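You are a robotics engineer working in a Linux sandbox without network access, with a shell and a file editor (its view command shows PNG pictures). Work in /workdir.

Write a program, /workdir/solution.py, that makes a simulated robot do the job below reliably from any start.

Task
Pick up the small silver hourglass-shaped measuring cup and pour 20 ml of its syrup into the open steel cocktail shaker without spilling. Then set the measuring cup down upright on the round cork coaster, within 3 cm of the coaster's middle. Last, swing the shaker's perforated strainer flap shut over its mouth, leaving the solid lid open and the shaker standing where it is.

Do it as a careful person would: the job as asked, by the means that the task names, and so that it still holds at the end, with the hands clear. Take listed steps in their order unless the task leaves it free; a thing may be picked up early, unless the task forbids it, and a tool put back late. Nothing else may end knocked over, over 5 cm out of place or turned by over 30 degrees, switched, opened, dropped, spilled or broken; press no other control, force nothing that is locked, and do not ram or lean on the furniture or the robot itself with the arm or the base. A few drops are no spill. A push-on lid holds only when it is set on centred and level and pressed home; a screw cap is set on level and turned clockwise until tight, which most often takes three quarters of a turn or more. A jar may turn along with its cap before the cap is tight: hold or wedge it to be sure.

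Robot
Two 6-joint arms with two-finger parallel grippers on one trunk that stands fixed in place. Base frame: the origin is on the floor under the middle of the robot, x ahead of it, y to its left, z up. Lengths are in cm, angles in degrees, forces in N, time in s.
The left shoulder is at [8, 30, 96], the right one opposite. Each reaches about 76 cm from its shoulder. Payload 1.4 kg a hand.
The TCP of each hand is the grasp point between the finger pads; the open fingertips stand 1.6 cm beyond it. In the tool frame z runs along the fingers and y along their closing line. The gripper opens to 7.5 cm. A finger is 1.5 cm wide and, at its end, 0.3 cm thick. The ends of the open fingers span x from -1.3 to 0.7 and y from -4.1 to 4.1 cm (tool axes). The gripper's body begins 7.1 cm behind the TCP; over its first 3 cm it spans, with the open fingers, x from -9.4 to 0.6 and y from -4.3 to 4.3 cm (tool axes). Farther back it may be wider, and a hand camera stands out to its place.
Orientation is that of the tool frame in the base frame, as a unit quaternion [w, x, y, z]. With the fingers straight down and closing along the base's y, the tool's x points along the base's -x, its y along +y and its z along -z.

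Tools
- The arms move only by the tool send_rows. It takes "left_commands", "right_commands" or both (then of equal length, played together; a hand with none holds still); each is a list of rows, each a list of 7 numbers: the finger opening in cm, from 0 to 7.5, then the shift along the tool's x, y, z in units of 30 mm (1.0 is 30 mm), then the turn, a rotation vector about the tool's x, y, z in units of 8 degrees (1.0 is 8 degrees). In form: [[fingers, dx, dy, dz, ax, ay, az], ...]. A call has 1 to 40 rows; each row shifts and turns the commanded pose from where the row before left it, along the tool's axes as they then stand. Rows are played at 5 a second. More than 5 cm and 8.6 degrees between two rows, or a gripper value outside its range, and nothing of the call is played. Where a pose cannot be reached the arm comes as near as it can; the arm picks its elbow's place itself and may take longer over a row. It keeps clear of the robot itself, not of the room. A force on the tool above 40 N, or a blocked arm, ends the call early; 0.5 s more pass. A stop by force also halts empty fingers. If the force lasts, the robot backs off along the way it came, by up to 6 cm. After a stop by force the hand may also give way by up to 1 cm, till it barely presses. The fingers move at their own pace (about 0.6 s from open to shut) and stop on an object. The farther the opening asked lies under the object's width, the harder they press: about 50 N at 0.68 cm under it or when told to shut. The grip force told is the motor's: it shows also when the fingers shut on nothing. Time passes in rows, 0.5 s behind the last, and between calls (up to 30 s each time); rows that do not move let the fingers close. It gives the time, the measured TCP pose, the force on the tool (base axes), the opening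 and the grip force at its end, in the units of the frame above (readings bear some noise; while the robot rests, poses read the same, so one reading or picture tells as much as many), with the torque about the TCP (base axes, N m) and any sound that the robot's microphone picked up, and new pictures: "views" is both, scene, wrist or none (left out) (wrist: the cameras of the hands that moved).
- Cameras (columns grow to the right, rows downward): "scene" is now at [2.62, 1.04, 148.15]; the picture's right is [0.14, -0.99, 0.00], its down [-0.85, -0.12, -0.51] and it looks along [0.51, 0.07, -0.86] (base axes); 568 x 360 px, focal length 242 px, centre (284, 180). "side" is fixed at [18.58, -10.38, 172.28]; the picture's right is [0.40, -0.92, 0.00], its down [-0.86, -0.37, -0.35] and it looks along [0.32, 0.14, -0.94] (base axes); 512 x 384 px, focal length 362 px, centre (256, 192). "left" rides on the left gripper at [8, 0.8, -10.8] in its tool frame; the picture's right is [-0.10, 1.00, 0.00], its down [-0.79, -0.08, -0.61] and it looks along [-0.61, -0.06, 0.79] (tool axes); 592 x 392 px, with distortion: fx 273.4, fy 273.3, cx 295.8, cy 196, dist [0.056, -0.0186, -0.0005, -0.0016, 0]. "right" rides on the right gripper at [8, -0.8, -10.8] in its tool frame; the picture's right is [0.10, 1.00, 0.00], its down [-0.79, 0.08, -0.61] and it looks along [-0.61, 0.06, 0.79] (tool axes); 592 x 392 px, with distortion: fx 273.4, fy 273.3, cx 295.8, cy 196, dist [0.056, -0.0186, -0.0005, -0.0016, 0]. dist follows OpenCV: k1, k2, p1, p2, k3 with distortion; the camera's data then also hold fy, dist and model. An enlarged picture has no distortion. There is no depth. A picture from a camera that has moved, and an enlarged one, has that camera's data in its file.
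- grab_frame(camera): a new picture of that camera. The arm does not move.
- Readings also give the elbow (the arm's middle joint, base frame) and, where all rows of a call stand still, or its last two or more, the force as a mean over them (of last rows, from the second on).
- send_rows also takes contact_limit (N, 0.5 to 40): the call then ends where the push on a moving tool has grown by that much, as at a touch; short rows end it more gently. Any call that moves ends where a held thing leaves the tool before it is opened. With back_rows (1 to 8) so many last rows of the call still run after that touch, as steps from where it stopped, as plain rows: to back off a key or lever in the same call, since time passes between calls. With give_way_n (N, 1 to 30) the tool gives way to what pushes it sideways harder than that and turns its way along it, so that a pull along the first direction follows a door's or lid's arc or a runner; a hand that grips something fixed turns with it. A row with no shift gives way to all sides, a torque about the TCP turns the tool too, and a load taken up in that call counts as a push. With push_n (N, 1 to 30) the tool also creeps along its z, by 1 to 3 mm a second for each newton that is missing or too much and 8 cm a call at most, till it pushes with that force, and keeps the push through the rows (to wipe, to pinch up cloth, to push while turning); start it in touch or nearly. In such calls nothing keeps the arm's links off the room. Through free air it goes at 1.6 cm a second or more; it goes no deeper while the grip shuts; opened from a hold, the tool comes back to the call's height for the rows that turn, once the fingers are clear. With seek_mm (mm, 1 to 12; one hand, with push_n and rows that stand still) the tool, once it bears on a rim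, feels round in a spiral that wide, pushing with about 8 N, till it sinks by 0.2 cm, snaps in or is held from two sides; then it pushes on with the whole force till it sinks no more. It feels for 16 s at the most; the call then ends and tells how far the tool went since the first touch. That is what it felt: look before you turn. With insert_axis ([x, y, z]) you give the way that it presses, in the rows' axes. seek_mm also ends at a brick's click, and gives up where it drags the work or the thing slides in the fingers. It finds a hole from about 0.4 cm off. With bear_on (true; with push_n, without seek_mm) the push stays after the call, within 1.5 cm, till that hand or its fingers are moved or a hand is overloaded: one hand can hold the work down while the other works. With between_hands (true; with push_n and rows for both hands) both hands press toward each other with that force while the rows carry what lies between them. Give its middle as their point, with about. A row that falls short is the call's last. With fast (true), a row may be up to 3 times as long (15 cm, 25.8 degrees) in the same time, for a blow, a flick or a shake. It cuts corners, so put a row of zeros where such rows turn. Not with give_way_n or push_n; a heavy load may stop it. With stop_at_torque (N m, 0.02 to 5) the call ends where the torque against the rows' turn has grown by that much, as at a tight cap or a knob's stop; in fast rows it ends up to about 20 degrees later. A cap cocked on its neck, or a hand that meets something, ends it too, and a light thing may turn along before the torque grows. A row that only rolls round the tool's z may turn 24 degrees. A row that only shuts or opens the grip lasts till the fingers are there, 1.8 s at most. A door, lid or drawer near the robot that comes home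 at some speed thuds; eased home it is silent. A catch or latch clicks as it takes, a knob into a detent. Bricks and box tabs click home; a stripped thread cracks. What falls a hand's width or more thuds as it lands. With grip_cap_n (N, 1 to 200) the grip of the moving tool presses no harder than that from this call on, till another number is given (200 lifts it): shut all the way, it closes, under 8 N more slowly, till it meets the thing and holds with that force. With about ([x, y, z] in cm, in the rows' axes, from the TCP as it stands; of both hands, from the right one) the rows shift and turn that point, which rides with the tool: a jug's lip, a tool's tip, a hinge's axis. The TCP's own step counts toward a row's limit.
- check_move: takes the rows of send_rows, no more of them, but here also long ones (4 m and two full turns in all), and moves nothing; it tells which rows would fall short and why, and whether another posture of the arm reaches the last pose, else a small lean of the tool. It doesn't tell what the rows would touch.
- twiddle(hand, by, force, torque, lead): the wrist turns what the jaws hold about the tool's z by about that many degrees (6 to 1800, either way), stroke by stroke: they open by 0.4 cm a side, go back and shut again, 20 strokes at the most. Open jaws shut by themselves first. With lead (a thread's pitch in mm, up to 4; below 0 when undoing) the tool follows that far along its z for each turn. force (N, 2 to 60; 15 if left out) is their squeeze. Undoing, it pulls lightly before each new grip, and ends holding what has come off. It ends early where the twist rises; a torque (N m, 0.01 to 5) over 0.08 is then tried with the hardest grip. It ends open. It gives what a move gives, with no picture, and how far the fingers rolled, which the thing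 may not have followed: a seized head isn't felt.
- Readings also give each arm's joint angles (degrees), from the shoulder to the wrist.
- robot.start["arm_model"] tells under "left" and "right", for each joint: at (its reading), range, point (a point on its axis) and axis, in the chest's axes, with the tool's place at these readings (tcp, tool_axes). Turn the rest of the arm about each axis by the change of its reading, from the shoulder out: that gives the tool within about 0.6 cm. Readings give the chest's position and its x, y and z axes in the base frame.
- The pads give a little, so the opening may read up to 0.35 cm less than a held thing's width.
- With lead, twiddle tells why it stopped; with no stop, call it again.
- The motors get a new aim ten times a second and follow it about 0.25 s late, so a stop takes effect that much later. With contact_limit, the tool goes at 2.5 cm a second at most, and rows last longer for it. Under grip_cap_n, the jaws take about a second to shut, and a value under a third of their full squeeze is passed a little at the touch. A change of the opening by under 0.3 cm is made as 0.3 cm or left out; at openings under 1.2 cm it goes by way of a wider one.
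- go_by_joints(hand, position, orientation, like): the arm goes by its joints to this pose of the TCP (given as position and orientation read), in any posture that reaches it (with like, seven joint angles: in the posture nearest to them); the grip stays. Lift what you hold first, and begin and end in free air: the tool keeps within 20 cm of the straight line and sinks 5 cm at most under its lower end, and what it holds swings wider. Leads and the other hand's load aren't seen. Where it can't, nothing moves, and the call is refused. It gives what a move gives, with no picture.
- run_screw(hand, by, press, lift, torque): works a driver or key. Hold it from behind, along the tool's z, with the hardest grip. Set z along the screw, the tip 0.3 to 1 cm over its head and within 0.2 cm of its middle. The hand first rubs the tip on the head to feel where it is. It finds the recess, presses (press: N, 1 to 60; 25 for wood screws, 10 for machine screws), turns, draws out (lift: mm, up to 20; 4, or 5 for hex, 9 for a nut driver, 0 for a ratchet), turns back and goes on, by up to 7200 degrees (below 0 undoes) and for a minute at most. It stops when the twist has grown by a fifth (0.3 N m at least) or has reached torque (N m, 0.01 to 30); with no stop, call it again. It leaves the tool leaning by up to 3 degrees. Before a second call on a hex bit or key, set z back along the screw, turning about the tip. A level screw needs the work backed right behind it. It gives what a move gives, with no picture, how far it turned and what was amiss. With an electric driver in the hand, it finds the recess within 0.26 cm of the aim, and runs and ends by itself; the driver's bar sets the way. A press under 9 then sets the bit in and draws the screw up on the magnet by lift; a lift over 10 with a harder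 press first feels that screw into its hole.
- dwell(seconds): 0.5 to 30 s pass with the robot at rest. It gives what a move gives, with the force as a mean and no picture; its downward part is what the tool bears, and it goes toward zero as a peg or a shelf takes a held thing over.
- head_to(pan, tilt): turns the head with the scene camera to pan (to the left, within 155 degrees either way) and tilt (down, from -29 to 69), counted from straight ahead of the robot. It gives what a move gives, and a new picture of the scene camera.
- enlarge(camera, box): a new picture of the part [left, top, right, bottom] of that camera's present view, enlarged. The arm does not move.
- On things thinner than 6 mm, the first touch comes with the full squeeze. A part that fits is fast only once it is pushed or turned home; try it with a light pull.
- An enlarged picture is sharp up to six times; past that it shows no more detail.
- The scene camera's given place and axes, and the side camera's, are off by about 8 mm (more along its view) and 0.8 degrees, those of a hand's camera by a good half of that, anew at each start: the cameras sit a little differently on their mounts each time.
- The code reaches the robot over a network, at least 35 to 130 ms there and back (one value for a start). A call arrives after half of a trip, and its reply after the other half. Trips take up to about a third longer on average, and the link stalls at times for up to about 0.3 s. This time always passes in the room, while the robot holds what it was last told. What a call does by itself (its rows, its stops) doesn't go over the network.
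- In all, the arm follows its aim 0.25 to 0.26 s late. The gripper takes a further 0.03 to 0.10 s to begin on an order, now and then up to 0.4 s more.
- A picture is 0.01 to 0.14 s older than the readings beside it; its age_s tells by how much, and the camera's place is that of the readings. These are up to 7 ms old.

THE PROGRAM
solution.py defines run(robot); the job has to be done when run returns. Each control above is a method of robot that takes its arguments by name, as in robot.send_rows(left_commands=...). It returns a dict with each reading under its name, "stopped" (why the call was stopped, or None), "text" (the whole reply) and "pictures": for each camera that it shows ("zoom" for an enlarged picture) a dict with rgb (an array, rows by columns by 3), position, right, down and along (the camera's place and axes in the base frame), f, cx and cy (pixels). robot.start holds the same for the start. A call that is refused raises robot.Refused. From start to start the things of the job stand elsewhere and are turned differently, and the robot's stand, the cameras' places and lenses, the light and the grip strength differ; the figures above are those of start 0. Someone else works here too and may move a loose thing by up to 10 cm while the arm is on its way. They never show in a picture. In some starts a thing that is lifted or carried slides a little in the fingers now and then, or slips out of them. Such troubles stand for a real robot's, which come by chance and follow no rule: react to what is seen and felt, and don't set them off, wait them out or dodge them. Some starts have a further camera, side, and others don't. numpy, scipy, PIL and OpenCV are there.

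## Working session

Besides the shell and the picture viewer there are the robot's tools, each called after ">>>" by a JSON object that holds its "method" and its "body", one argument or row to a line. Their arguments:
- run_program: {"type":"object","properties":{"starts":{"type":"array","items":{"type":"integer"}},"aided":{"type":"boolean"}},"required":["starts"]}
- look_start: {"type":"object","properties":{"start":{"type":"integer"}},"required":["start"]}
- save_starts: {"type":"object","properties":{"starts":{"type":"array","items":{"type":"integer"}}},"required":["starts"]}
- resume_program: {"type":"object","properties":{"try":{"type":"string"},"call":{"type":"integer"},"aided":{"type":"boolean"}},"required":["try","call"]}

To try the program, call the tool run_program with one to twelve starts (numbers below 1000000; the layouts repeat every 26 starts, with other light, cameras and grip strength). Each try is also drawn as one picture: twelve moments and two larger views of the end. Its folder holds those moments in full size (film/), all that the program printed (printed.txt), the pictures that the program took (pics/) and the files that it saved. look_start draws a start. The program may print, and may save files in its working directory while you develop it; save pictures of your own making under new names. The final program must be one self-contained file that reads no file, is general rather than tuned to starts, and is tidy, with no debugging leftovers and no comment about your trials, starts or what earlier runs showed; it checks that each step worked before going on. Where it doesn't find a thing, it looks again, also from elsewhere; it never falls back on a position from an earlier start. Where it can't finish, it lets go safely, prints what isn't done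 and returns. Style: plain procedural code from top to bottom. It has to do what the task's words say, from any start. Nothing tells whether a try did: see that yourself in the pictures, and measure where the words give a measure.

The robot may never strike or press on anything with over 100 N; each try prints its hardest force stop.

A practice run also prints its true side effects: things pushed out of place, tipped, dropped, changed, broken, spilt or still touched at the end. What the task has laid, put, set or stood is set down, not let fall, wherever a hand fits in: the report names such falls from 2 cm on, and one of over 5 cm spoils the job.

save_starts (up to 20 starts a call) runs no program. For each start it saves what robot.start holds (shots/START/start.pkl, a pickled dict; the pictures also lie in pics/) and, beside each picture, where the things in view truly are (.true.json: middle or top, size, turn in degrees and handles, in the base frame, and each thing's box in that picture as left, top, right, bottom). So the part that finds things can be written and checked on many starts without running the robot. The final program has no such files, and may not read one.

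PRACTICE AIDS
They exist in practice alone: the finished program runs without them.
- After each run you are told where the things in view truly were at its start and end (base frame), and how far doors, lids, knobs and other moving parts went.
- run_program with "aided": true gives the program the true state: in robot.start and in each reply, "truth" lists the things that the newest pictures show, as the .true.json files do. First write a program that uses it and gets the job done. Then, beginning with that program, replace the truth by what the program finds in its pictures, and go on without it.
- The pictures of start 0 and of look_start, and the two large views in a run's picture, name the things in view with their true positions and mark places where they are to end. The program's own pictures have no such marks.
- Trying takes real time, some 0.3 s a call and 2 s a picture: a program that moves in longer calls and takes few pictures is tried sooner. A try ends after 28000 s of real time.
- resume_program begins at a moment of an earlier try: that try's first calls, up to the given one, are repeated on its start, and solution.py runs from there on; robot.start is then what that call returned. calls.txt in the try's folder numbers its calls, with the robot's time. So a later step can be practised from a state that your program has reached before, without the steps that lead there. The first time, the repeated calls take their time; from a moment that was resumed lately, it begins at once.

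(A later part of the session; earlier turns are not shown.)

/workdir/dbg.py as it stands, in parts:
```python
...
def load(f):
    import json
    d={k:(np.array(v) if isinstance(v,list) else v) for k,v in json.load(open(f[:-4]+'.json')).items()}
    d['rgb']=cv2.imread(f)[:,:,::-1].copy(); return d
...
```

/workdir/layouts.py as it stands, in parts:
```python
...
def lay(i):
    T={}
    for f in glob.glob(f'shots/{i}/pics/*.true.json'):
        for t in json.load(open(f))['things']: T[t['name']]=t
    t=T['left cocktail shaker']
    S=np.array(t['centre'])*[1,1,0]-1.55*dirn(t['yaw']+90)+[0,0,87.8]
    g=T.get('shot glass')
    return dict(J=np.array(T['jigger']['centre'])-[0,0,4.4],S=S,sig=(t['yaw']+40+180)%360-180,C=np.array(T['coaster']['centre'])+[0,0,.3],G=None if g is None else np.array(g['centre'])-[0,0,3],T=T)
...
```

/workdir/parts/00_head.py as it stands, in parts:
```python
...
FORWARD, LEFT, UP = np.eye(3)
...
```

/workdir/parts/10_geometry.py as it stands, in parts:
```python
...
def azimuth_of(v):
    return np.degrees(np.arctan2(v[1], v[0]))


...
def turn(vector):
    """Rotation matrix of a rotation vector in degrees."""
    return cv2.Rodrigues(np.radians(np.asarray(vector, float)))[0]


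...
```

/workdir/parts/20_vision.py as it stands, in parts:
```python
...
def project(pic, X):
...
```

```bash
cd /workdir; cat parts/20_vision.py
```

```text
# ---------------------------------------------------------------- fitting outlines to pictures


def project(pic, X):
    d = np.asarray(X) - pic["position"]
    depth = np.maximum(d @ pic["along"], 1e-3)
    x, y = d @ pic["right"] / depth, d @ pic["down"] / depth
    if "dist" in pic:
        r2 = np.minimum(x * x + y * y, 2.5)
        k = 1 + pic["dist"][0] * r2 + pic["dist"][1] * r2 * r2
        x, y = x * k, y * k
    return np.stack([pic["cx"] + pic["f"] * x, pic["cy"] + pic["f"] * y], -1)


def ray_of(pic, pixel):
    """Lines of sight through pixels of a picture without distortion."""
    xy = (np.asarray(pixel, float) - [pic["cx"], pic["cy"]]) / pic["f"]
    return unit(pic["along"] + xy @ np.array([pic["right"], pic["down"]]))


def size_of(pic):
    return np.array(pic["rgb"].shape[1::-1])


def in_view(pic, X, border=3):
    u = project(pic, X)
    return (u >= border).all(-1) & (u < size_of(pic) - border).all(-1)


def moved_camera(pic, pose):
    out = dict(pic, position=pose[0] + pose[1] @ pic["position"])
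    out.update({k: pose[1] @ pic[k] for k in ("right", "down", "along")})
    return out


def sample(image, u):
    return map_coordinates(image, [u[..., 1], u[..., 0]], order=1, mode="nearest")


def gradient(pic):
    """Brightness gradient in units of the picture's own grain."""
    if "gradient" not in pic:
        g = cv2.GaussianBlur(np.sqrt(pic["rgb"].astype(np.float32).mean(2) + 6), (0, 0), 0.9)
        gx, gy = cv2.Sobel(g, cv2.CV_32F, 1, 0) / 8, cv2.Sobel(g, cv2.CV_32F, 0, 1) / 8
        grain = max(np.median(np.hypot(gx, gy)), 0.02)
        pic["gradient"] = gx / grain, gy / grain
    return pic["gradient"]


def edge_field(pic, spread):
    """Direction of the edges round each pixel, as a vector at twice their angle."""
    if ("field", spread) not in pic:
        gx, gy = gradient(pic)
        power = gx * gx + gy * gy + 25
        c, s = (cv2.GaussianBlur(a / power, (0, 0), spread) for a in (gx * gx - gy * gy, 2 * gx * gy))
        field = np.stack([c, s], -1) / (np.hypot(c, s) + 0.6 / spread ** 0.5)[..., None]
        pic["field", spread] = np.pad(field, ((1, 1), (1, 1), (0, 0)))
    return pic["field", spread]


def edge_normals(pic, P, T):
    t = unit(project(pic, P + 0.01 * T) - project(pic, P) + 1e-12)
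    return np.stack([-t[:, 1], t[:, 0]], -1)


def edge_scores(pic, P, T, shifts, spread):
    """How well the outline, points P with tangents T, lies on edges after each of the shifts."""
    field = edge_field(pic, spread)
    n = edge_normals(pic, P + shifts.mean(0), T)
    wanted = np.stack([n[:, 0] ** 2 - n[:, 1] ** 2, 2 * n[:, 0] * n[:, 1]], -1).astype(np.float32)
    scores = []
    for part in np.array_split(shifts, len(shifts) // 2000 + 1):
        u = np.clip(np.rint(project(pic, P + part[:, None])) + 1, 0, size_of(pic) + 1).astype(int)
        scores.append(np.einsum("hpk,pk->h", field[u[..., 1], u[..., 0]], wanted))
    return np.concatenate(scores) / len(P)


def best_few(scores, places, apart, count):
    scores, picks = scores.copy(), []
    while len(picks) < count and np.isfinite(scores.max()):
        picks.append(scores.argmax())
        scores[np.linalg.norm(places - places[picks[-1]], axis=1) < apart] = -np.inf
    return picks


def outline_at(pic, outline, pose):
    """The parts of an outline that show in the picture with the thing at this pose."""
    p, R = pose
    P, T = outline((pic["position"] - p) @ R)
    P, T = P @ R.T + p, T @ R.T
    return (P, T) if "hidden" not in pic else tuple(x[~pic["hidden"](P)] for x in (P, T))


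def refine(pic, outline, pose, slack, reaches=(6, 4, 3, 2, 2)):
    """Pull an outline onto the edges near it. Slack is how far it may turn about x, y and z.

    Gives the pose and the share of the outline that lies on edges.
    """
    gx, gy = gradient(pic)
    stiffness = 1 / np.maximum(np.r_[1.0, 1.0, 1.0, slack], 1e-3) ** 2
    total, quality = np.zeros(6), 0.0
    for reach in reaches:
        P, T = outline_at(pic, outline, pose)
        seen = in_view(pic, P)
        if seen.sum() < 25:
            return pose, 0.0
        P, T = P[seen], T[seen]
        u, n, middle = project(pic, P), edge_normals(pic, P, T), P.mean(0)
        steps = span(reach, 0.25)
        sx, sy = (sample(g, u[:, None] + n[:, None] * steps[:, None]) for g in (gx, gy))
        edge = np.maximum(np.abs(sx * n[:, :1] + sy * n[:, 1:]) - np.abs(sx * n[:, 1:] - sy * n[:, :1]), 0)
        peak = np.pad(edge[:, 1:-1] * ((edge[:, 1:-1] >= edge[:, :-2]) & (edge[:, 1:-1] > edge[:, 2:])), ((0, 0), (1, 1)))
        pick = (peak / (peak + 4) * np.exp(-0.85 * (steps / reach) ** 2)).argmax(1)
        offset, strength = steps[pick], peak[np.arange(len(P)), pick] ** 2
        weight = strength / (strength + 9)
        motions = list(np.eye(3)) + [np.radians(np.cross(a, P - middle)) for a in np.eye(3)]
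        J = np.stack([((project(pic, P + 1e-3 * m) - u) * n).sum(1) * 1e3 for m in motions], 1)
        x = np.zeros(6)
        for _ in range(5):
            w = 0.15 * weight / (1 + ((offset - J @ x) / (0.35 * reach)) ** 2) ** 2
            x = np.linalg.solve(J.T @ (J * w[:, None]) + np.diag(stiffness), J.T @ (w * offset) - stiffness * total)
        total += x
        pose = middle + x[:3] + turn(x[3:]) @ (pose[0] - middle), turn(x[3:]) @ pose[1]
        quality = np.sum(weight * (np.abs(offset - J @ x) < 1.2)) / max(len(P), 0.45 * len(seen))
    return pose, quality


def locate(pic, outline, pose, across, deep, slack, turns=((0, 0, 0),), tries=6):
    """Search for an outline round a pose: across and along the line of sight, and turned in the given ways."""
    guesses, scores, places = [], [], []
    middle = outline_at(pic, outline, pose)[0].mean(0)
    distance = np.linalg.norm(middle - pic["position"])
    pixel, ray = distance / pic["f"], (middle - pic["position"]) / distance
    side = unit(np.cross(pic["down"], ray))
    for k, w in enumerate(turns):
        turned = middle + turn(w) @ (pose[0] - middle), turn(w) @ pose[1]
        P, T = outline_at(pic, outline, turned)
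        zoom_per_cm = P.std(0).max() * 1.7 / distance
        G = grid(span(across, 3 * pixel), span(across, 3 * pixel), span(deep, 3.5 * pixel / zoom_per_cm))
        shifts = G @ np.array([side, np.cross(ray, side), ray])
        score = edge_scores(pic, P[::2], T[::2], shifts, 2.5)
        for i in best_few(score, G * [1, 1, zoom_per_cm], 7 * pixel, tries):
            guesses.append(shifted(turned, shifts[i]))
            scores.append(score[i])
    fits = [refine(pic, outline, guesses[i], slack) for i in np.argsort(scores)[::-1][:tries]]
    pose, quality = max(fits, key=lambda fit: fit[1])
    return max([(pose, quality), refine(pic, outline, pose, slack, (5, 3, 2, 2))], key=lambda fit: fit[1])


# ---------------------------------------------------------------- outlines of the things


def ring(centre, radius, step, a=FORWARD, b=LEFT, start=0, end=360):
    count = max(4, int(np.radians(end - start) * radius / step))
    t = np.radians(start + (end - start) * (np.arange(count)[:, None] + 0.5) / count)
    return centre + radius * (np.cos(t) * a + np.sin(t) * b), np.cos(t) * b - np.sin(t) * a


def line(a, b, step):
    a, b = np.array(a, float), np.array(b, float)
    count = max(2, int(np.linalg.norm(b - a) / step))
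    return a + (np.arange(count)[:, None] + 0.5) / count * (b - a), np.tile(unit(b - a), (count, 1))


def polygon(corners, step):
    return [line(corners[i - 1], corners[i], step) for i in range(len(corners))]


def cone_sides(z0, r0, z1, r1, eye, step):
    cosine = (r0 + (r1 - r0) / (z1 - z0) * (eye[2] - z0)) / np.hypot(eye[0], eye[1])
    if abs(cosine) >= 1:
        return []
    sides = [heading(azimuth_of(eye) + s * np.degrees(np.arccos(cosine))) for s in (-1, 1)]
    return [line(r0 * d + z0 * UP, r1 * d + z1 * UP, step) for d in sides]


def joined(parts):
    return tuple(np.vstack(x) for x in zip(*parts))


def unhidden(parts, eye, solid, depth):
    P, T = joined(parts)
    clear = ~solid(P[:, None] + unit(eye - P)[:, None] * np.arange(0.15, depth, 0.2)[:, None]).any(1)
    return P[clear], T[clear]


def cup_outline(eye):
    """The cup's frame has its origin in the middle of the foot."""
    parts = [ring(z * UP, r, step) for z, r, step in zip(CUP_Z, CUP_R, (0.1, 0.2, 0.2, 0.1))]
    parts += cone_sides(CUP_Z[0], CUP_R[0], CUP_Z[1], CUP_R[1], eye, 0.2)
    parts += cone_sides(CUP_Z[2], CUP_R[2], CUP_Z[3], CUP_R[3], eye, 0.2)
    return unhidden(parts, eye, inside_cup, 9)


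def inside_cup(Q, margin=-0.01):
    return np.hypot(Q[..., 0], Q[..., 1]) < np.interp(Q[..., 2], CUP_Z, CUP_R, left=-1, right=-1) + margin


def flap_frame(azimuth, opening):
    """Hinge point, direction to the tab, outer normal and hinge axis of a flap, from the shaker's mouth."""
    out, a = heading(azimuth), np.radians(opening)
    return HINGE_RADIUS * out, np.sin(a) * UP - np.cos(a) * out, np.cos(a) * UP + np.sin(a) * out, heading(azimuth + 90)


def shaker_outline(eye, opening=FLAP_OPEN):
    """The shaker's frame has its origin in the middle of the mouth and x toward the strainer's hinge."""
    parts = [ring(0.05 * UP, 3.36, 0.3), ring(-15.1 * UP, 3.3, 0.35), ring(-SHAKER_HEIGHT * UP, 3.3, 0.8)]
    parts += cone_sides(-15, 3.35, -0.3, 3.35, eye, 0.4)
    parts += [line(3.35 * heading(a) - 13.45 * UP, 3.35 * heading(a) - 2.35 * UP, 0.4) for a in (175.3, 226.6)]
    parts += [ring(z * UP, 3.35, 0.4, start=175.3, end=226.6) for z in (-13.45, -2.35)]
    discs = []
    for azimuth, angle, radius, lift, tab_lift, tab_half, tab_start in (
            (0, opening, 3.14, -0.24, 0.18, 0.8, 8.0), (LID_AZIMUTH, FLAP_OPEN, 3.45, 0.17, 0.45, 1.03, 7.6)):
        hinge, up, normal, axis = flap_frame(azimuth, angle)
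        discs.append((hinge + HINGE_RADIUS * up + lift * normal, normal, radius - 0.3))
        parts.append(ring(discs[-1][0], radius, 0.3, up, axis))
        parts += polygon([hinge + tab_lift * normal + u * up + s * tab_half * axis
                          for u, s in ((tab_start, -1), (tab_start, 1), (9.4, 1), (9.4, -1))], 0.3)
    out, side = heading(HANDLE_AZIMUTH), heading(HANDLE_AZIMUTH + 90)
    blocks = (6.55, 2.0, -SHAKER_HEIGHT, -6.05), (6.05, 1.65, -6.05, -1.1)
    for far, half, low, high in blocks:
        corners = np.array([r * out + s * half * side for r, s in ((3.45, -1), (far, -1), (far, 1), (3.45, 1))])
        parts += polygon(corners + high * UP, 0.5) + [line(c + low * UP, c + high * UP, 0.5) for c in corners]

    def solid(Q):
        z, radial, lateral = Q[..., 2], Q @ out, np.abs(Q @ side)
        inside = (Q[..., 0] ** 2 + Q[..., 1] ** 2 < 3.3 ** 2) & (z < -0.15)
        for far, half, _, high in blocks:
            inside |= (radial > 3.5) & (radial < far - 0.03) & (lateral < half - 0.03) & (z < high - 0.03)
        for centre, normal, radius in discs:
            inside |= (np.abs((Q - centre) @ normal) < 0.11) & (((Q - centre) ** 2).sum(-1) < radius ** 2)
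        return inside

    return unhidden(parts, eye, solid, 16)


def glass_outline(eye):
    return joined([ring(6 * UP, 2.45, 0.25), ring(0 * UP, 1.9, 0.6)] + cone_sides(0, 1.9, 6, 2.45, eye, 0.5))


def top_outline(eye):
    """The worktop and the cabinet beside it. The frame is in the top's middle, with x toward the wall."""
    x, y = TOP_HALF
    parts = polygon([(x, y, 0), (-x, y, 0), (-x, -y, 0), (x, -y, 0)], 1.0)
    return joined(parts + [line((-18, -33, 14), (26, -33, 14), 1.5)])


def finger_outline(hand):
    """The edges of the open fingers that the hand's camera sees, in the tool frame."""
    P, T = joined([line(e[:3], e[3:], 0.15) for e in FINGER_EDGES])
    mirror = [1, SIDE[hand], 1]
    return lambda eye: (P * mirror, T * mirror)
```

```bash
cd /workdir; cat parts/30_arm.py parts/40_model.py dbg.py
```

```text
# ---------------------------------------------------------------- moving and looking


def read_pose(reply, hand):
    w, x, y, z = reply[hand + "_orientation"]
    return np.array(reply[hand + "_position"], float), Rotation.from_quat([x, y, z, w]).as_matrix()


def new_arm(robot, hand):
    """What is known of an arm. Its camera's true seat is taken from where the fingers show."""
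    pose = read_pose(robot.start, hand)
    view = moved_camera(robot.start["pictures"][hand], inverse(pose))
    seat, quality = locate(view, finger_outline(hand), ORIGIN, 1.6, 3.0, [0.3] * 3)
    return {"hand": hand, "aim": pose, "pose": pose, "reply": robot.start, "opening": 7.5, "cup": None,
            "view": view, "seat": inverse(seat) if quality > 0.45 else ORIGIN}


def rows_along(start, poses, opening):
    rows = []
    for pose in poses:
        rows.append([float(v) for v in (opening, *((pose[0] - start[0]) @ start[1] / 3), *(turn_between(start[1], pose[1]) / 8))])
        start = pose
    return rows


def note(arm, reply):
    """Take in a reply. True if the arm got to its aim; if not, the aim becomes where it stands."""
    arm["reply"], arm["pose"] = reply, read_pose(reply, arm["hand"])
    arrived = (not reply["stopped"] and np.linalg.norm(arm["pose"][0] - arm["aim"][0]) < 2.5
               and np.linalg.norm(turn_between(arm["pose"][1], arm["aim"][1])) < 6)
    if not arrived:
        arm["aim"] = arm["pose"]
    return arrived


def play(robot, arm, poses, **options):
    """Go through poses, one a row."""
    for first in range(0, len(poses), 40):
        part = poses[first:first + 40]
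        rows = rows_along(arm["aim"], part, arm["opening"])
        arm["aim"] = part[-1]
        if not note(arm, robot.send_rows(**{arm["hand"] + "_commands": rows}, **options)):
            return False
    return True


def move(robot, arm, waypoints, step=3.0, angle=7.0, rest=1, **options):
    """Go on straight lines through waypoints, with a gentle start and stop."""
    poses = [arm["aim"]]
    for pose in waypoints:
        poses += between(poses[-1], pose, step / 4, angle / 4)
    marks, last = [0], len(poses) - 1
    while marks[-1] < last:
        marks.append(marks[-1] + min(4, len(marks), (last - marks[-1] + 2) // 2, last - marks[-1]))
    return play(robot, arm, [poses[k] for k in marks[1:]] + poses[-1:] * rest, **options)


def set_fingers(robot, arm, opening, rows=5, **options):
    arm["opening"] = opening
    return play(robot, arm, [arm["aim"]] * rows, **options)


def enlarged(robot, camera, view, points, most=6.0):
    """An enlarged picture of the part of a camera's view that holds the points."""
    size, u = size_of(view), project(view, points)
    low, high = np.clip(u.min(0), 0, size), np.clip(u.max(0), 0, size)
    half = size / 2 * np.clip(((high - low) / size).max(), 1 / most, 1)
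    middle = np.clip((low + high) / 2, half, size - half)
    box = [int(round(v)) for v in (*(middle - half), *(middle + half))]
    return dict(robot.enlarge(camera=camera, box=box)["pictures"]["zoom"])


def wrist_view(arm):
    """The place of the hand's camera now."""
    return moved_camera(arm["view"], compose(arm["pose"], arm["seat"]))


def wrist_picture(robot, arm, points=None):
    """A picture of the hand's camera, with its seat allowed for; enlarged to the points if any are given."""
    hand, pose = arm["hand"], arm["pose"]
    if points is None:
        pic = dict(robot.grab_frame(camera=hand)["pictures"][hand])
    else:
        pic = enlarged(robot, hand, wrist_view(arm), points)
    return moved_camera(pic, compose(compose(pose, arm["seat"]), inverse(pose)))


def ball(centre, radius):
    return centre + radius * unit(grid([-1.0, 0, 1], [-1.0, 0, 1], [-1.0, 1]))


# ---------------------------------------------------------------- reach and clearance


def posture(hand, p, R):
    """For tool poses: the room left to the joints' limits (degrees) and points along the arm."""
    base = np.array([6.0, 30.0 * SIDE[hand], 96.0])
    wrist = p - R @ WRIST_TO_TCP
    out = unit((wrist - base) * [1, 1, 0])
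    left = np.cross(UP, out)
    z = R[:, :, 2]
    link = np.arctan2((z * out).sum(1), z[:, 2]) % (2 * np.pi)
    swing = np.degrees(np.arcsin(np.clip((z * left).sum(1), -1, 1)))
    roll = np.degrees(np.arctan2((R[:, :, 0] * left).sum(1), (R[:, :, 1] * left).sum(1)))
    knuckle = wrist - LINK * (np.sin(link)[:, None] * out + np.cos(link)[:, None] * UP)
    shoulder = base + 2 * out
    far, high = ((knuckle - shoulder) * out).sum(1), (knuckle - shoulder)[:, 2]
    length = np.hypot(far, high)
    bend = np.arccos(np.clip((length ** 2 - UPPER_ARM ** 2 - FOREARM ** 2) / (2 * UPPER_ARM * FOREARM), -1, 1))
    lean = np.arctan2(far, high) - np.arctan2(FOREARM * np.sin(bend), UPPER_ARM + FOREARM * np.cos(bend))
    elbow = shoulder + UPPER_ARM * (np.sin(lean)[:, None] * out + np.cos(lean)[:, None] * UP)
    spare = np.min([7 * (UPPER_ARM + FOREARM - 0.3 - length), 150 - np.degrees(bend),
                    86 - np.abs(np.degrees(link - lean - bend)), 80 - np.abs(swing), 114 - np.abs(roll)], 0)
    joints = [wrist, knuckle] + [knuckle + (elbow - knuckle) * t for t in (0.25, 0.5, 0.75, 1.0)]
    return spare, np.stack(joints, 1)


def hand_points(width):
    """Points on the hull of the fingers, the gripper's body and its camera, in the tool frame."""
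    outline = [(0.8, 1.5, 0.3), (-1.3, 1.5, 0.3), (-2.0, 0.2, 0.4), (0.8, -1.4, 0.6), (-3.6, -2.0, 0.5),
               (-5.2, -4.2, 0.6), (0.8, -3.5, 1.5), (0.8, -6.0, 2.3), (-3.0, -6.0, 2.3), (-9.0, -6.0, 1.0)]
    fingers = [(x, s * (width / 2 + thick), z) for x, z, thick in outline for s in (-1, 1)]
    body = grid([-9.4, -6.1, -2.7, 0.6], [-4.3, -1.5, 1.5, 4.3], [-7.1, -10.1])
    motor = grid([-7.0, -1.7], [-2.3, 2.3], [-13.0])
    stalk = [(x, 0, -12.3) for x in (1.0, 3.5, 6.0)]
    camera = grid([8.0, 10.6], [-2.0, 2.0], [-11.0, -13.8])
    return np.vstack([fingers, body, motor, stalk, camera])


def cup_points():
    """Points on the hull of the measuring cup, in its own frame."""
    return np.vstack([ring(z * UP, np.interp(z, CUP_Z, CUP_R), 1.3)[0] for z in (0, 6.0, CUP_HEIGHT)])


def outside_cylinder(P, centre, axis, radius, half):
    d = P - centre
    along = d @ axis
    across = np.sqrt(np.maximum((d * d).sum(-1) - along ** 2, 0)) - radius
    along = np.abs(along) - half
    return np.hypot(np.maximum(across, 0), np.maximum(along, 0)) + np.minimum(np.maximum(across, along), 0)


def outside_shaker(P, mouth, azimuth, strainer=True):
    middle = mouth - SHAKER_HEIGHT / 2 * UP
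    gaps = [outside_cylinder(P, middle, UP, SHAKER_RADIUS, SHAKER_HEIGHT / 2),
            outside_cylinder(P, middle + 5 * heading(azimuth + HANDLE_AZIMUTH), UP, 1.9, SHAKER_HEIGHT / 2)]
    for offset, half in [(LID_AZIMUTH, 0.9)] + [(0, 0.3)] * strainer:
        hinge, up, normal, _ = flap_frame(azimuth + offset, FLAP_OPEN)
        gaps.append(outside_cylinder(P, mouth + hinge + HINGE_RADIUS * up + 0.6 * half * normal, normal, 3.5, half))
        gaps.append(outside_cylinder(P, mouth + hinge + 8.2 * up, normal, 1.0, 0.3))
    return np.min(gaps, 0)


def outside_room(P, scene):
    """Distance from the wall, the switch on it, the neighbouring cabinet and the robot's own deck."""
    u, v, z = np.moveaxis((P - scene["top"][0]) @ scene["top"][1], -1, 0)
    return np.min([26.5 - u, np.maximum(v + 23, 19 - u), np.max([v + 31.5, -27 - u, z - 15.5], 0),
                   np.maximum(P[..., 0] - 16, P[..., 2] - 89)], 0)


def outside_things(P, scene, ignore):
    gaps = [outside_room(P, scene), outside_shaker(P, *scene["shaker"], "strainer" not in ignore)]
    gaps += [outside_cylinder(P, foot + 3 * UP, UP, 2.7, 3) for foot in scene["glasses"]]
    if "cup" not in ignore:
        gaps.append(outside_cylinder(P, scene["cup"][0] + CUP_HEIGHT / 2 * UP, UP, CUP_R[-1], CUP_HEIGHT / 2))
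    if "top" not in ignore:
        gaps.append(P[..., 2] - scene["top"][0][2])
    return np.min(gaps, 0)


def assess(hand, poses, scene, points, ignore=()):
    """For each tool pose: the room to the joints' limits and the clearance of hand, load and arm."""
    p, R = (np.array(x) for x in zip(*poses))
    spare, joints = posture(hand, p, R)
    gap = outside_things(p[:, None] + points @ R.transpose(0, 2, 1), scene, ignore).min(1)
    return spare, np.minimum(gap, outside_things(joints, scene, ignore).min(1) - ARM_RADIUS)


def merit(spare, gap, wanted_gap=4.0):
    """Negative where a pose is out of reach or too close; up to 1 where it is comfortable."""
    return np.minimum(np.minimum(spare / 15, (gap - MIN_GAP) / (wanted_gap - MIN_GAP)), 1)


def truth(r,name):
    for t in r.get('truth',[]):
        if t['name']==name: return t
def true_shaker(r):
    t=truth(r,'left cocktail shaker'); return np.array(t['centre'])*[1,1,0]-1.55*heading(t['yaw']+90)+87.8*UP,t['yaw']+40
def draw(pic,sets,scale=1,gamma=.7):
    im=cv2.resize((255*(pic['rgb'][:,:,::-1]/255.)**gamma).astype(np.uint8),None,fx=scale,fy=scale,interpolation=cv2.INTER_CUBIC)
    for P,c in sets:
        for u in (project(pic,P)+.5)*scale-.5:
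            if abs(u).max()<1e4: cv2.circle(im,(int(u[0]*16),int(u[1]*16)),12,c,-1,cv2.LINE_AA,4)
    return im
def load(f):
    import json
    d={k:(np.array(v) if isinstance(v,list) else v) for k,v in json.load(open(f[:-4]+'.json')).items()}
    d['rgb']=cv2.imread(f)[:,:,::-1].copy(); return d
def show(pic,outline,pose,name,n=[0]):
    n[0]+=1; cv2.imwrite(f'fit{n[0]:02d}_{name}.png',draw(pic,[(outline_at(pic,outline,pose)[0],(0,255,0))]))
```

```bash
cd /workdir; cat e11.py; cat layouts.py; ls runs; ls runs/011_start2 runs/011_start2/pics; cat runs/011_start2/pics/*zoom.json | head -50
```

```text
def run(robot):
    import pickle
    arms={h:new_arm(robot,h) for h in SIDE}
    rows={}
    for h,a in arms.items():
        goal=np.array([29,33.*SIDE[h],95]),tool_axes(0,90)
        ps=[(a['aim'][0]+(goal[0]-a['aim'][0])*k/5,a['aim'][1]) for k in (1,2,3,4,5)]
        rows[h+'_commands']=rows_along(a['aim'],ps,7.5)
    r=robot.send_rows(**rows)
    C=np.array(truth(robot.start,'coaster')['centre']); J=np.array(truth(robot.start,'jigger')['centre']); S,sig=true_shaker(robot.start)
    d=C-robot.start['pictures']['scene']['position']
    r=robot.head_to(pan=float(azimuth_of(d)),tilt=float(angle_between(d,UP)-90)); v=r['pictures']['scene']
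    dial=truth(r,'glasswasher program dial') or truth(robot.start,'glasswasher program dial')
    F=turn(azimuth_of(dial['axis'])*UP); c=np.array(dial['centre'])*[1,1,0]+F@(turn(-45*UP)@np.array([54.6-28.3,5.6+8.4,0]))+72*UP
    enlarged(robot,'scene',v,grid([-25.5,25.5],[-22.5,22.5],[0,24])@F.T+c)
    enlarged(robot,'scene',v,ball(C,7)); enlarged(robot,'scene',v,ball(J,7)); enlarged(robot,'scene',v,ball(S-3*UP,14))
    g=truth(r,'shot glass')
    if g: enlarged(robot,'scene',v,ball(np.array(g['centre']),7))
import json,numpy as np,glob
def dirn(a): return np.array([np.cos(np.radians(a)),np.sin(np.radians(a)),0])
def lay(i):
    T={}
    for f in glob.glob(f'shots/{i}/pics/*.true.json'):
        for t in json.load(open(f))['things']: T[t['name']]=t
    t=T['left cocktail shaker']
    S=np.array(t['centre'])*[1,1,0]-1.55*dirn(t['yaw']+90)+[0,0,87.8]
    g=T.get('shot glass')
    return dict(J=np.array(T['jigger']['centre'])-[0,0,4.4],S=S,sig=(t['yaw']+40+180)%360-180,C=np.array(T['coaster']['centre'])+[0,0,.3],G=None if g is None else np.array(g['centre'])-[0,0,3],T=T)
if __name__=='__main__':
    for i in range(40):
        L=lay(i); b=L['T'].get('glasswasher start button'); d=L['T'].get('glasswasher program dial')
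        print(i,'J',L['J'][:2].round(),'S',L['S'][:2].round(),'sig',L['sig'],'C',L['C'][:2].round(),'G',None if L['G'] is None else L['G'][:2].round(),'dial',d and np.round(d['centre'][:2]))
003_start22
003_start3
004_start0
004_start1
004_start11
004_start5
004_start7
004_start8
005_start4
006_start4
007_start4
008_start3
009_start3
010_start0
011_start10
011_start12
011_start13
011_start16
011_start17
011_start18
011_start2
011_start20
011_start24
011_start25
011_start6
011_start9
runs/011_start2:
calls.txt
film
film.png
pics
printed.txt
solution.py

runs/011_start2/pics:
000_left.json
000_left.png
000_right.json
000_right.png
000_scene.json
000_scene.png
000_side.json
000_side.png
002_scene.json
002_scene.png
003_zoom.json
003_zoom.png
004_zoom.json
004_zoom.png
005_zoom.json
005_zoom.png
006_zoom.json
006_zoom.png
007_zoom.json
007_zoom.png
{"position": [2.37, 0.46, 147.85], "right": [0.065, -0.9979, 0.0], "down": [-0.8776, -0.0572, -0.476], "along": [0.4749, 0.0309, -0.8795], "f": 432.1, "cx": 265.7, "cy": 265.4, "age_s": 0.093}{"position": [2.37, 0.46, 147.85], "right": [0.065, -0.9979, 0.0], "down": [-0.8776, -0.0572, -0.4759], "along": [0.4749, 0.0309, -0.8795], "f": 1693.8, "cx": 257.1, "cy": 215.9, "age_s": 0.076}{"position": [2.37, 0.46, 147.85], "right": [0.065, -0.9979, 0.0], "down": [-0.8776, -0.0572, -0.4759], "along": [0.4749, 0.031, -0.8795], "f": 1699.8, "cx": 110.0, "cy": 30.0, "age_s": 0.102}{"position": [2.37, 0.46, 147.85], "right": [0.065, -0.9979, 0.0], "down": [-0.8776, -0.0572, -0.4759], "along": [0.4749, 0.031, -0.8795], "f": 1051.4, "cx": 181.9, "cy": 497.3, "age_s": 0.096}{"position": [2.37, 0.46, 147.85], "right": [0.065, -0.9979, 0.0], "down": [-0.8776, -0.0572, -0.4759], "along": [0.4749, 0.031, -0.8795], "f": 1693.8, "cx": 693.6, "cy": 395.2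, "age_s": 0.099}
```

```bash
cd /workdir; cat plan_test.py; cat lv.py; cat mont.py; ls shots/0 shots/0/pics; python3 -c "
import json;print(json.dumps(json.load(open('shots/0/pics/'+[f for f in __import__('os').listdir('shots/0/pics') if 'scene' in f and 'true' in f][0]))))"
```

```text
import time
exec(''.join(open(f'parts/{f}.py').read() for f in('00_head','10_geometry','40_model')))
from vis import ring
from layouts import lay
def truth_scene(i):
    L=lay(i); d=L['T']['glasswasher program dial']; yaw=azimuth_of(d['axis'])
    F=turn(yaw*UP); c=np.array(d['centre'])*[1,1,0]+F@(turn(-45*UP)@np.array([54.6-28.3,5.6+8.4,0]))+72*UP
    return dict(top=(c,F),shaker=(L['S'],L['sig']),cup=(L['J'],np.eye(3)),coaster=L['C'],glasses=[] if L['G'] is None else [L['G']])
def grip(th,h,b): return np.array([-b,0,h]),tool_axes(0,th)
def pour_pose(lip,tilt,psi,beta):
    F=turn(tilt*heading(psi+90))@turn((psi-beta)*UP)
    return lip-F@(CUP_R[-1]*heading(beta)+CUP_HEIGHT*UP),F
def stand(hand,sc,foot,G,ign):
    best=(-99,)
    for yaw in range(-130,131,5):
        g=compose((foot,turn(yaw*UP)),G)
        ps=[shifted(g,-k*heading(yaw)+u*UP) for k,u in((0,0),(3.5,0),(7,1),(7,6),(0,6))]
        s,gap=assess(hand,ps,sc,hand_points(7.5),ign)
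        m=merit(s,gap).min()
        if m>best[0]: best=(round(m,2),yaw,round(s.min()),round(gap.min(),1))
    return best
def pour(hand,sc,G,betas):
    pts=np.vstack([hand_points(4.2),(cup_points()-G[0])@G[1]]); best=(-99,)
    S=sc['shaker'][0]
    for beta in betas:
      for yaw in range(-100,101,10):
        psi=yaw+beta
        Hs=np.arange(5,17,1.5); tilts=(0,20,35,50,68)
        ps=[compose(pour_pose(S-.8*heading(psi)+H*UP,t,psi,beta),G) for t in tilts for H in Hs]
        s,gap=assess(hand,ps,sc,pts,('cup',))
        m=merit(s,gap,2.5).reshape(len(tilts),-1)
        mm=m[1:].min(0); k=(mm-.02*Hs).argmax()
        if mm[k]-.02*Hs[k]>best[0]: best=(round(mm[k]-.02*Hs[k],2),yaw,beta,Hs[k],round(s.reshape(5,-1)[1:,k].min()),round(gap.reshape(5,-1)[1:,k].min(),1))
    return best
if __name__=='__main__':
    import sys
    th,h,b,be=map(float,sys.argv[1:5]); G=grip(th,h,b)
    for i in range(26):
        sc=truth_scene(i); t=time.time()
        print(i,*[' '.join([hand[0].upper(),*(str(tuple(map(float,x))).replace('.0,',',').replace(' ','') for x in(stand(hand,sc,sc['cup'][0],G,('cup','top')),pour(hand,sc,G,(-be,be)),stand(hand,sc,sc['coaster'],G,('cup','top'))))]) for hand in SIDE],sep=' | ')
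from vis import *
from mont import mont
import sys
def prof(pic,p,R,wall=.06):
    eye=(pic['position']-p)@R; a0=np.arctan2(eye[1],eye[0])+np.pi
    zs=np.arange(8.9,3.5,-.02); a=a0+np.radians(np.arange(-70,71,2))
    r=np.interp(zs,JZ,JR)-wall
    P=np.stack([r[:,None]*np.cos(a),r[:,None]*np.sin(a),zs[:,None]+0*a],-1)@R.T+p
    u=project(pic,P)
    return zs,np.stack([map_coordinates(pic['rgb'][:,:,c].astype(np.float32),[u[...,1],u[...,0]],order=1) for c in range(3)],-1)
if __name__=='__main__':
    ims=[]
    for f,J in(('runs/009_start3/pics/003_zoom.png',[36.1,-.4,72]),('runs/009_start3/pics/075_zoom.png',[37.1,-.5,72]),('runs/008_start3/pics/003_zoom.png',[36.1,-.4,72]),('runs/008_start3/pics/082_zoom.png',[35.7,.5,72]),('runs/008_start3/pics/002_zoom.png',[36.1,-.4,72]),('runs/008_start3/pics/081_zoom.png',[35.7,.5,72])):
        z=load(f); p,R,q=locate(z,jigger_edges,np.array(J,float),np.eye(3),3,4,[3,3,.01]); print(p.round(2),np.degrees(R[:2,2]).round(1),q,z['f'],np.linalg.norm(p-z['position']))
        zs,I=prof(z,p,R)
        im=draw(z,[(placed(jigger_edges,z,p,R)[0],(0,255,0))],1,.5)
        c=project(z,p+6*UP).astype(int); im=im[max(c[1]-170,0):c[1]+170,max(c[0]-130,0):c[0]+130]
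        u=(255*(I[:,:,::-1]/255)**.5).astype(np.uint8); u=cv2.resize(u,(150,im.shape[0]))
        ims.append(np.hstack([im,u]))
        print(np.round(np.median(I,1)[::10]).astype(int).tolist())
    mont(ims,'v/m.png',3,1)
import sys,cv2,numpy as np
def mont(files,out,cols=2,scale=1.0):
    ims=[cv2.imread(f) if isinstance(f,str) else f for f in files]
    h=max(i.shape[0] for i in ims); w=max(i.shape[1] for i in ims)
    rows=(len(ims)+cols-1)//cols
    M=np.zeros((rows*h,cols*w,3),np.uint8)
    for k,i in enumerate(ims):
        M[k//cols*h:k//cols*h+i.shape[0],k%cols*w:k%cols*w+i.shape[1]]=i
    if scale!=1: M=cv2.resize(M,None,fx=scale,fy=scale,interpolation=cv2.INTER_AREA if scale<1 else cv2.INTER_CUBIC)
    cv2.imwrite(out,M)
if __name__=='__main__':
    mont(sys.argv[4:],sys.argv[1],int(sys.argv[2]),float(sys.argv[3]))
shots/0:
pics
start.pkl

shots/0/pics:
000_left.json
000_left.png
000_left.true.json
000_right.json
000_right.png
000_right.true.json
000_scene.json
000_scene.png
000_scene.true.json
000_side.json
000_side.png
000_side.true.json
{"time_s": 0.0, "things": [{"name": "jigger", "centre": [35.4, 2.0, 76.4], "size": [4.4, 4.2, 8.8], "yaw": 130.0, "tilt": 0, "foot_top_z": [72.0, 80.8], "box": [291, 197, 305, 220]}, {"name": "left cocktail shaker", "centre": [65.8, 10.9, 79.9], "size": [6.8, 10.0, 15.8], "yaw": 162.0, "tilt": 0, "foot_top_z": [72.0, 87.8], "box": [270, 106, 298, 151]}, {"name": "coaster", "centre": [60.0, -13.6, 72.3], "size": [10.0, 10.0, 0.6], "yaw": -119.0, "tilt": 0, "foot_top_z": [72.0, 72.6], "box": [332, 151, 358, 172]}, {"name": "left cocktail shaker strainer", "centre": [61.8, 10.6, 92.5], "handles": [[60.6, 10.1, 96.3]], "moves": "turns", "axis": [0.38, -0.93, 0.0], "pivot": [62.4, 10.8, 87.8], "now": 102.0, "shut_open": [0.0, 104.0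], "box": [274, 103, 292, 121]}, {"name": "shot glass", "centre": [56.5, 21.7, 75.0], "size": [5.0, 4.9, 6.0], "yaw": 45.0, "tilt": 0, "foot_top_z": [72.0, 78.0], "box": [245, 143, 258, 162]}, {"name": "glasswasher start button", "centre": [47.4, -26.2, 64.1], "handles": [[47.2, -26.3, 64.1]], "moves": "slides", "axis": [0.71, 0.71, 0.0], "now": -0.0, "shut_open": [0.0, 0.2]}, {"name": "glasswasher program dial", "centre": [28.3, -8.4, 64.7], "handles": [[28.2, -8.6, 64.7]], "moves": "turns", "axis": [0.71, 0.71, 0.0], "pivot": [29.1, -7.6, 64.7], "now": 0.0, "shut_open": [0.0, 240.0], "box": [317, 240, 329, 251]}, {"name": "left cocktail shaker lid", "centre": [69.3, 7.5, 91.9], "handles": [[69.5, 7.2, 96.3]], "moves": "turns", "axis": [0.85, 0.53, 0.0], "pivot": [68.5, 8.8, 87.8], "now": 102.1, "shut_open": [0.0, 104.0], "box": [289, 84, 301, 110]}]}
```

```bash
cd /workdir; python3 mont.py v/m.png 3 1 runs/011_start{2,6,9,10,12,13}/pics/003_zoom.png
```

```text
(no output)
```

View /workdir/v/m.png

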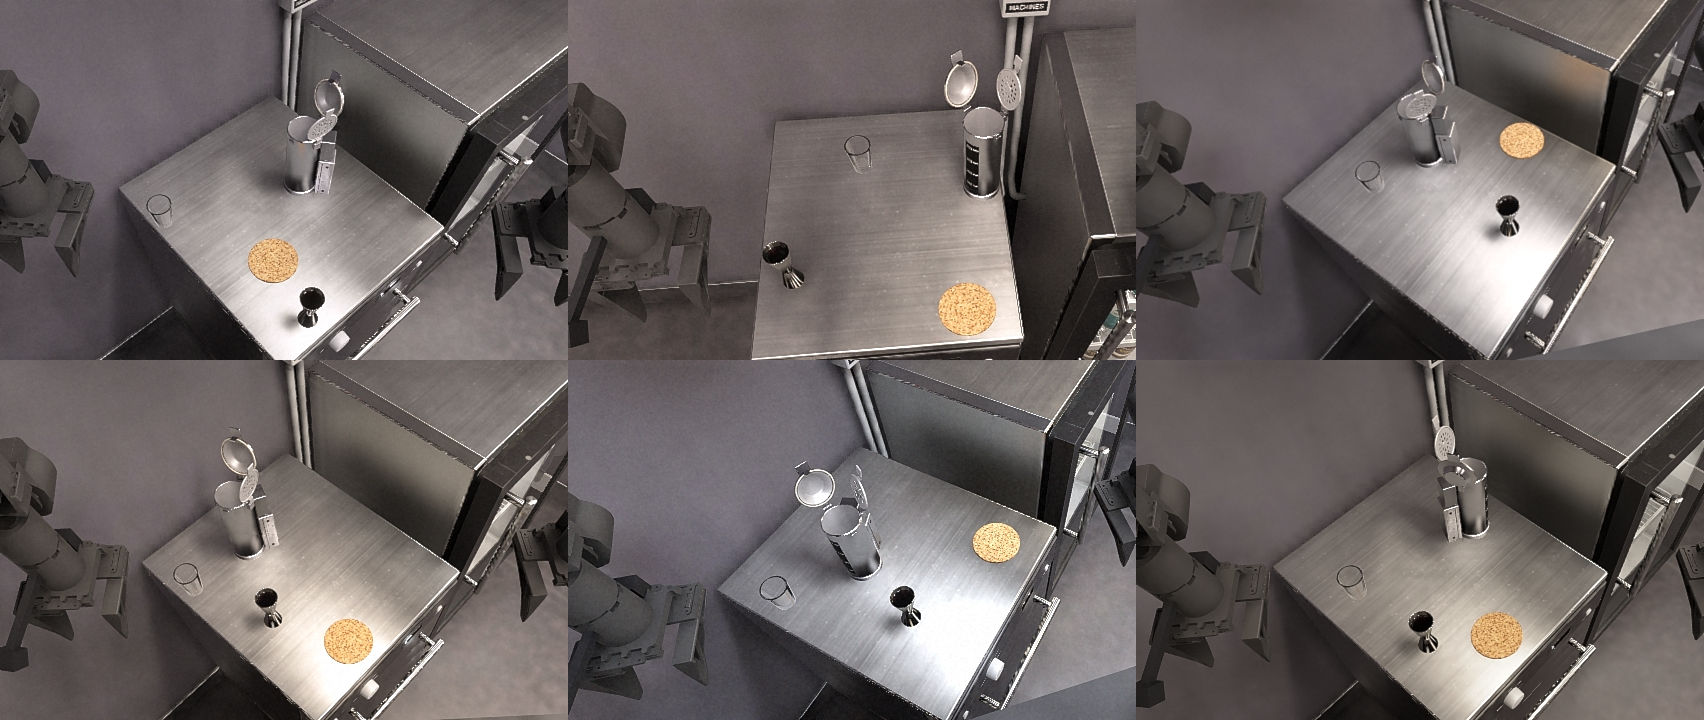

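```bash
cd /workdir; cat > dev.py <<'EOF'
import glob,json,time,pickle,sys
exec(''.join(open(f).read() for f in sorted(glob.glob('parts/*.py'))))
exec(open('dbg.py').read())
from layouts import lay
from mont import mont
def truth_scene(i):
    L=lay(i); d=L['T']['glasswasher program dial']; yaw=azimuth_of(d['axis'])
    F=turn(yaw*UP); c=np.array(d['centre'])*[1,1,0]+F@(turn(-45*UP)@np.array([54.6-28.3,5.6+8.4,0]))+72*UP
    return dict(top=(c,F),shaker=(L['S'],L['sig']),cup=(L['J'],np.eye(3)),coaster=L['C'],glasses=[] if L['G'] is None else [L['G']])
np.set_printoptions(precision=2,suppress=True,linewidth=170)
EOF
cat > t10.py <<'EOF'
from dev import *
def cork_patches(pic):
    rgb = cv2.GaussianBlur(pic["rgb"].astype(np.float32), (0, 0), 1.2) + 8
    warmth = (rgb[..., 0] - rgb[..., 2]) / rgb.sum(2)
    warmth -= np.median(warmth)
    mask = (warmth > 0.085).astype(np.uint8)
    count, lab, stats, centres = cv2.connectedComponentsWithStats(mask)
    return [(centres[k], stats[k],warmth[lab==k].mean(),rgb[lab==k].mean(0)) for k in np.argsort(-stats[:, 4]) if k and stats[k, 4] > 25]
for i in range(0,40):
    pic=load(f'shots/{i}/pics/000_scene.png'); sc=truth_scene(i); u=project(pic,sc['coaster'])
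    print(i,pic['f'],[(int(np.linalg.norm(c-u)),int(s[4]),round(float(w),2),m.astype(int).tolist()) for c,s,w,m in cork_patches(pic)][:3])
EOF
python3 t10.py
```

```text
0 242.1 [(2, 522, 0.16, [195, 156, 116]), (53, 347, 0.1, [119, 101, 88]), (119, 137, 0.29, [129, 65, 64])]
1 213.2 [(2, 424, 0.16, [222, 174, 121]), (113, 77, 0.26, [137, 70, 65])]
2 283.3 [(3, 770, 0.15, [229, 185, 136]), (172, 135, 0.3, [128, 60, 59])]
3 261.3 [(3, 635, 0.15, [212, 180, 136]), (145, 83, 0.3, [140, 69, 69]), (63, 55, 0.09, [39, 34, 30])]
4 242.6 [(7, 481, 0.14, [240, 197, 139]), (136, 129, 0.3, [157, 74, 70])]
5 231.1 [(5, 544, 0.16, [208, 173, 131]), (132, 105, 0.29, [135, 70, 70])]
6 222.6 [(1, 529, 0.14, [246, 201, 143]), (144, 118, 0.29, [155, 71, 67]), (110, 77, 0.12, [158, 142, 97])]
7 221.6 [(3, 444, 0.16, [216, 169, 118]), (142, 133, 0.31, [143, 66, 61]), (56, 46, 0.11, [39, 31, 25])]
8 269.0 [(2, 624, 0.16, [216, 183, 134]), (144, 159, 0.31, [134, 66, 65])]
9 262.1 [(6, 629, 0.15, [209, 168, 124]), (71, 184, 0.09, [143, 122, 105]), (135, 148, 0.32, [137, 64, 61])]
10 212.5 [(0, 495, 0.16, [244, 192, 132]), (150, 83, 0.27, [135, 66, 63])]
11 290.5 [(1, 598, 0.15, [205, 173, 126]), (122, 169, 0.31, [132, 64, 61])]
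12 222.3 [(0, 459, 0.16, [216, 175, 132]), (121, 89, 0.26, [149, 81, 80]), (284, 34, 0.09, [192, 169, 148])]
13 293.3 [(6, 828, 0.15, [227, 182, 125]), (179, 132, 0.31, [130, 60, 56])]
14 266.6 [(3, 656, 0.15, [211, 173, 125]), (141, 153, 0.31, [126, 60, 58]), (44, 49, 0.11, [168, 142, 116])]
15 274.0 [(5, 532, 0.14, [227, 189, 137]), (133, 150, 0.3, [142, 70, 67]), (69, 60, 0.14, [37, 29, 23])]
16 244.6 [(5, 440, 0.16, [185, 160, 118]), (113, 124, 0.3, [112, 59, 58]), (39, 49, 0.11, [121, 108, 92])]
17 281.8 [(4, 716, 0.16, [213, 169, 119]), (183, 176, 0.32, [129, 60, 56]), (97, 57, 0.18, [36, 25, 20])]
18 217.0 [(2, 457, 0.16, [168, 140, 105]), (48, 195, 0.1, [97, 86, 75]), (124, 120, 0.29, [113, 59, 58])]
19 255.1 [(5, 562, 0.15, [192, 164, 123]), (145, 134, 0.29, [127, 65, 65]), (51, 126, 0.1, [35, 30, 27])]
20 269.6 [(2, 634, 0.14, [203, 162, 108]), (147, 126, 0.3, [119, 55, 49])]
21 254.9 [(1, 543, 0.15, [204, 167, 109]), (159, 158, 0.31, [122, 59, 51])]
22 289.2 [(1, 778, 0.17, [172, 132, 89]), (159, 174, 0.34, [108, 46, 42])]
23 245.9 [(4, 561, 0.16, [204, 164, 121]), (130, 103, 0.27, [140, 72, 70])]
24 234.2 [(1, 465, 0.17, [177, 153, 124]), (118, 153, 0.3, [105, 55, 60])]
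25 255.1 [(5, 556, 0.15, [215, 177, 128]), (110, 122, 0.28, [138, 71, 68])]
26 243.8 [(2, 551, 0.16, [201, 169, 124]), (52, 383, 0.1, [125, 111, 95]), (115, 111, 0.28, [129, 69, 68])]
27 240.0 [(1, 546, 0.16, [194, 157, 113]), (131, 133, 0.32, [115, 54, 52])]
28 243.7 [(3, 535, 0.14, [233, 202, 148]), (171, 163, 0.34, [132, 59, 57]), (31, 46, 0.11, [38, 32, 26])]
29 216.1 [(3, 405, 0.15, [208, 175, 126]), (140, 140, 0.32, [133, 63, 60])]
30 247.1 [(0, 491, 0.15, [240, 193, 130]), (130, 126, 0.31, [158, 71, 64])]
31 235.8 [(1, 508, 0.16, [221, 180, 129]), (136, 115, 0.3, [138, 68, 65])]
32 214.5 [(0, 481, 0.15, [225, 182, 125]), (133, 106, 0.29, [138, 66, 60]), (99, 44, 0.12, [149, 137, 89])]
33 281.4 [(3, 748, 0.16, [211, 170, 123]), (162, 174, 0.31, [135, 67, 63])]
34 228.6 [(2, 473, 0.16, [208, 167, 118]), (113, 87, 0.25, [142, 75, 71])]
35 240.9 [(47, 515, 0.1, [116, 94, 77]), (3, 492, 0.15, [198, 152, 107]), (112, 118, 0.29, [123, 57, 54])]
36 231.4 [(3, 487, 0.14, [226, 186, 129]), (177, 154, 0.31, [139, 62, 58]), (55, 42, 0.14, [30, 23, 18])]
37 225.5 [(4, 381, 0.15, [210, 176, 133]), (100, 99, 0.29, [129, 67, 65])]
38 279.2 [(1, 693, 0.17, [195, 151, 107]), (164, 68, 0.3, [118, 54, 52])]
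39 285.5 [(0, 767, 0.15, [230, 192, 138]), (188, 145, 0.32, [130, 60, 57])]
```

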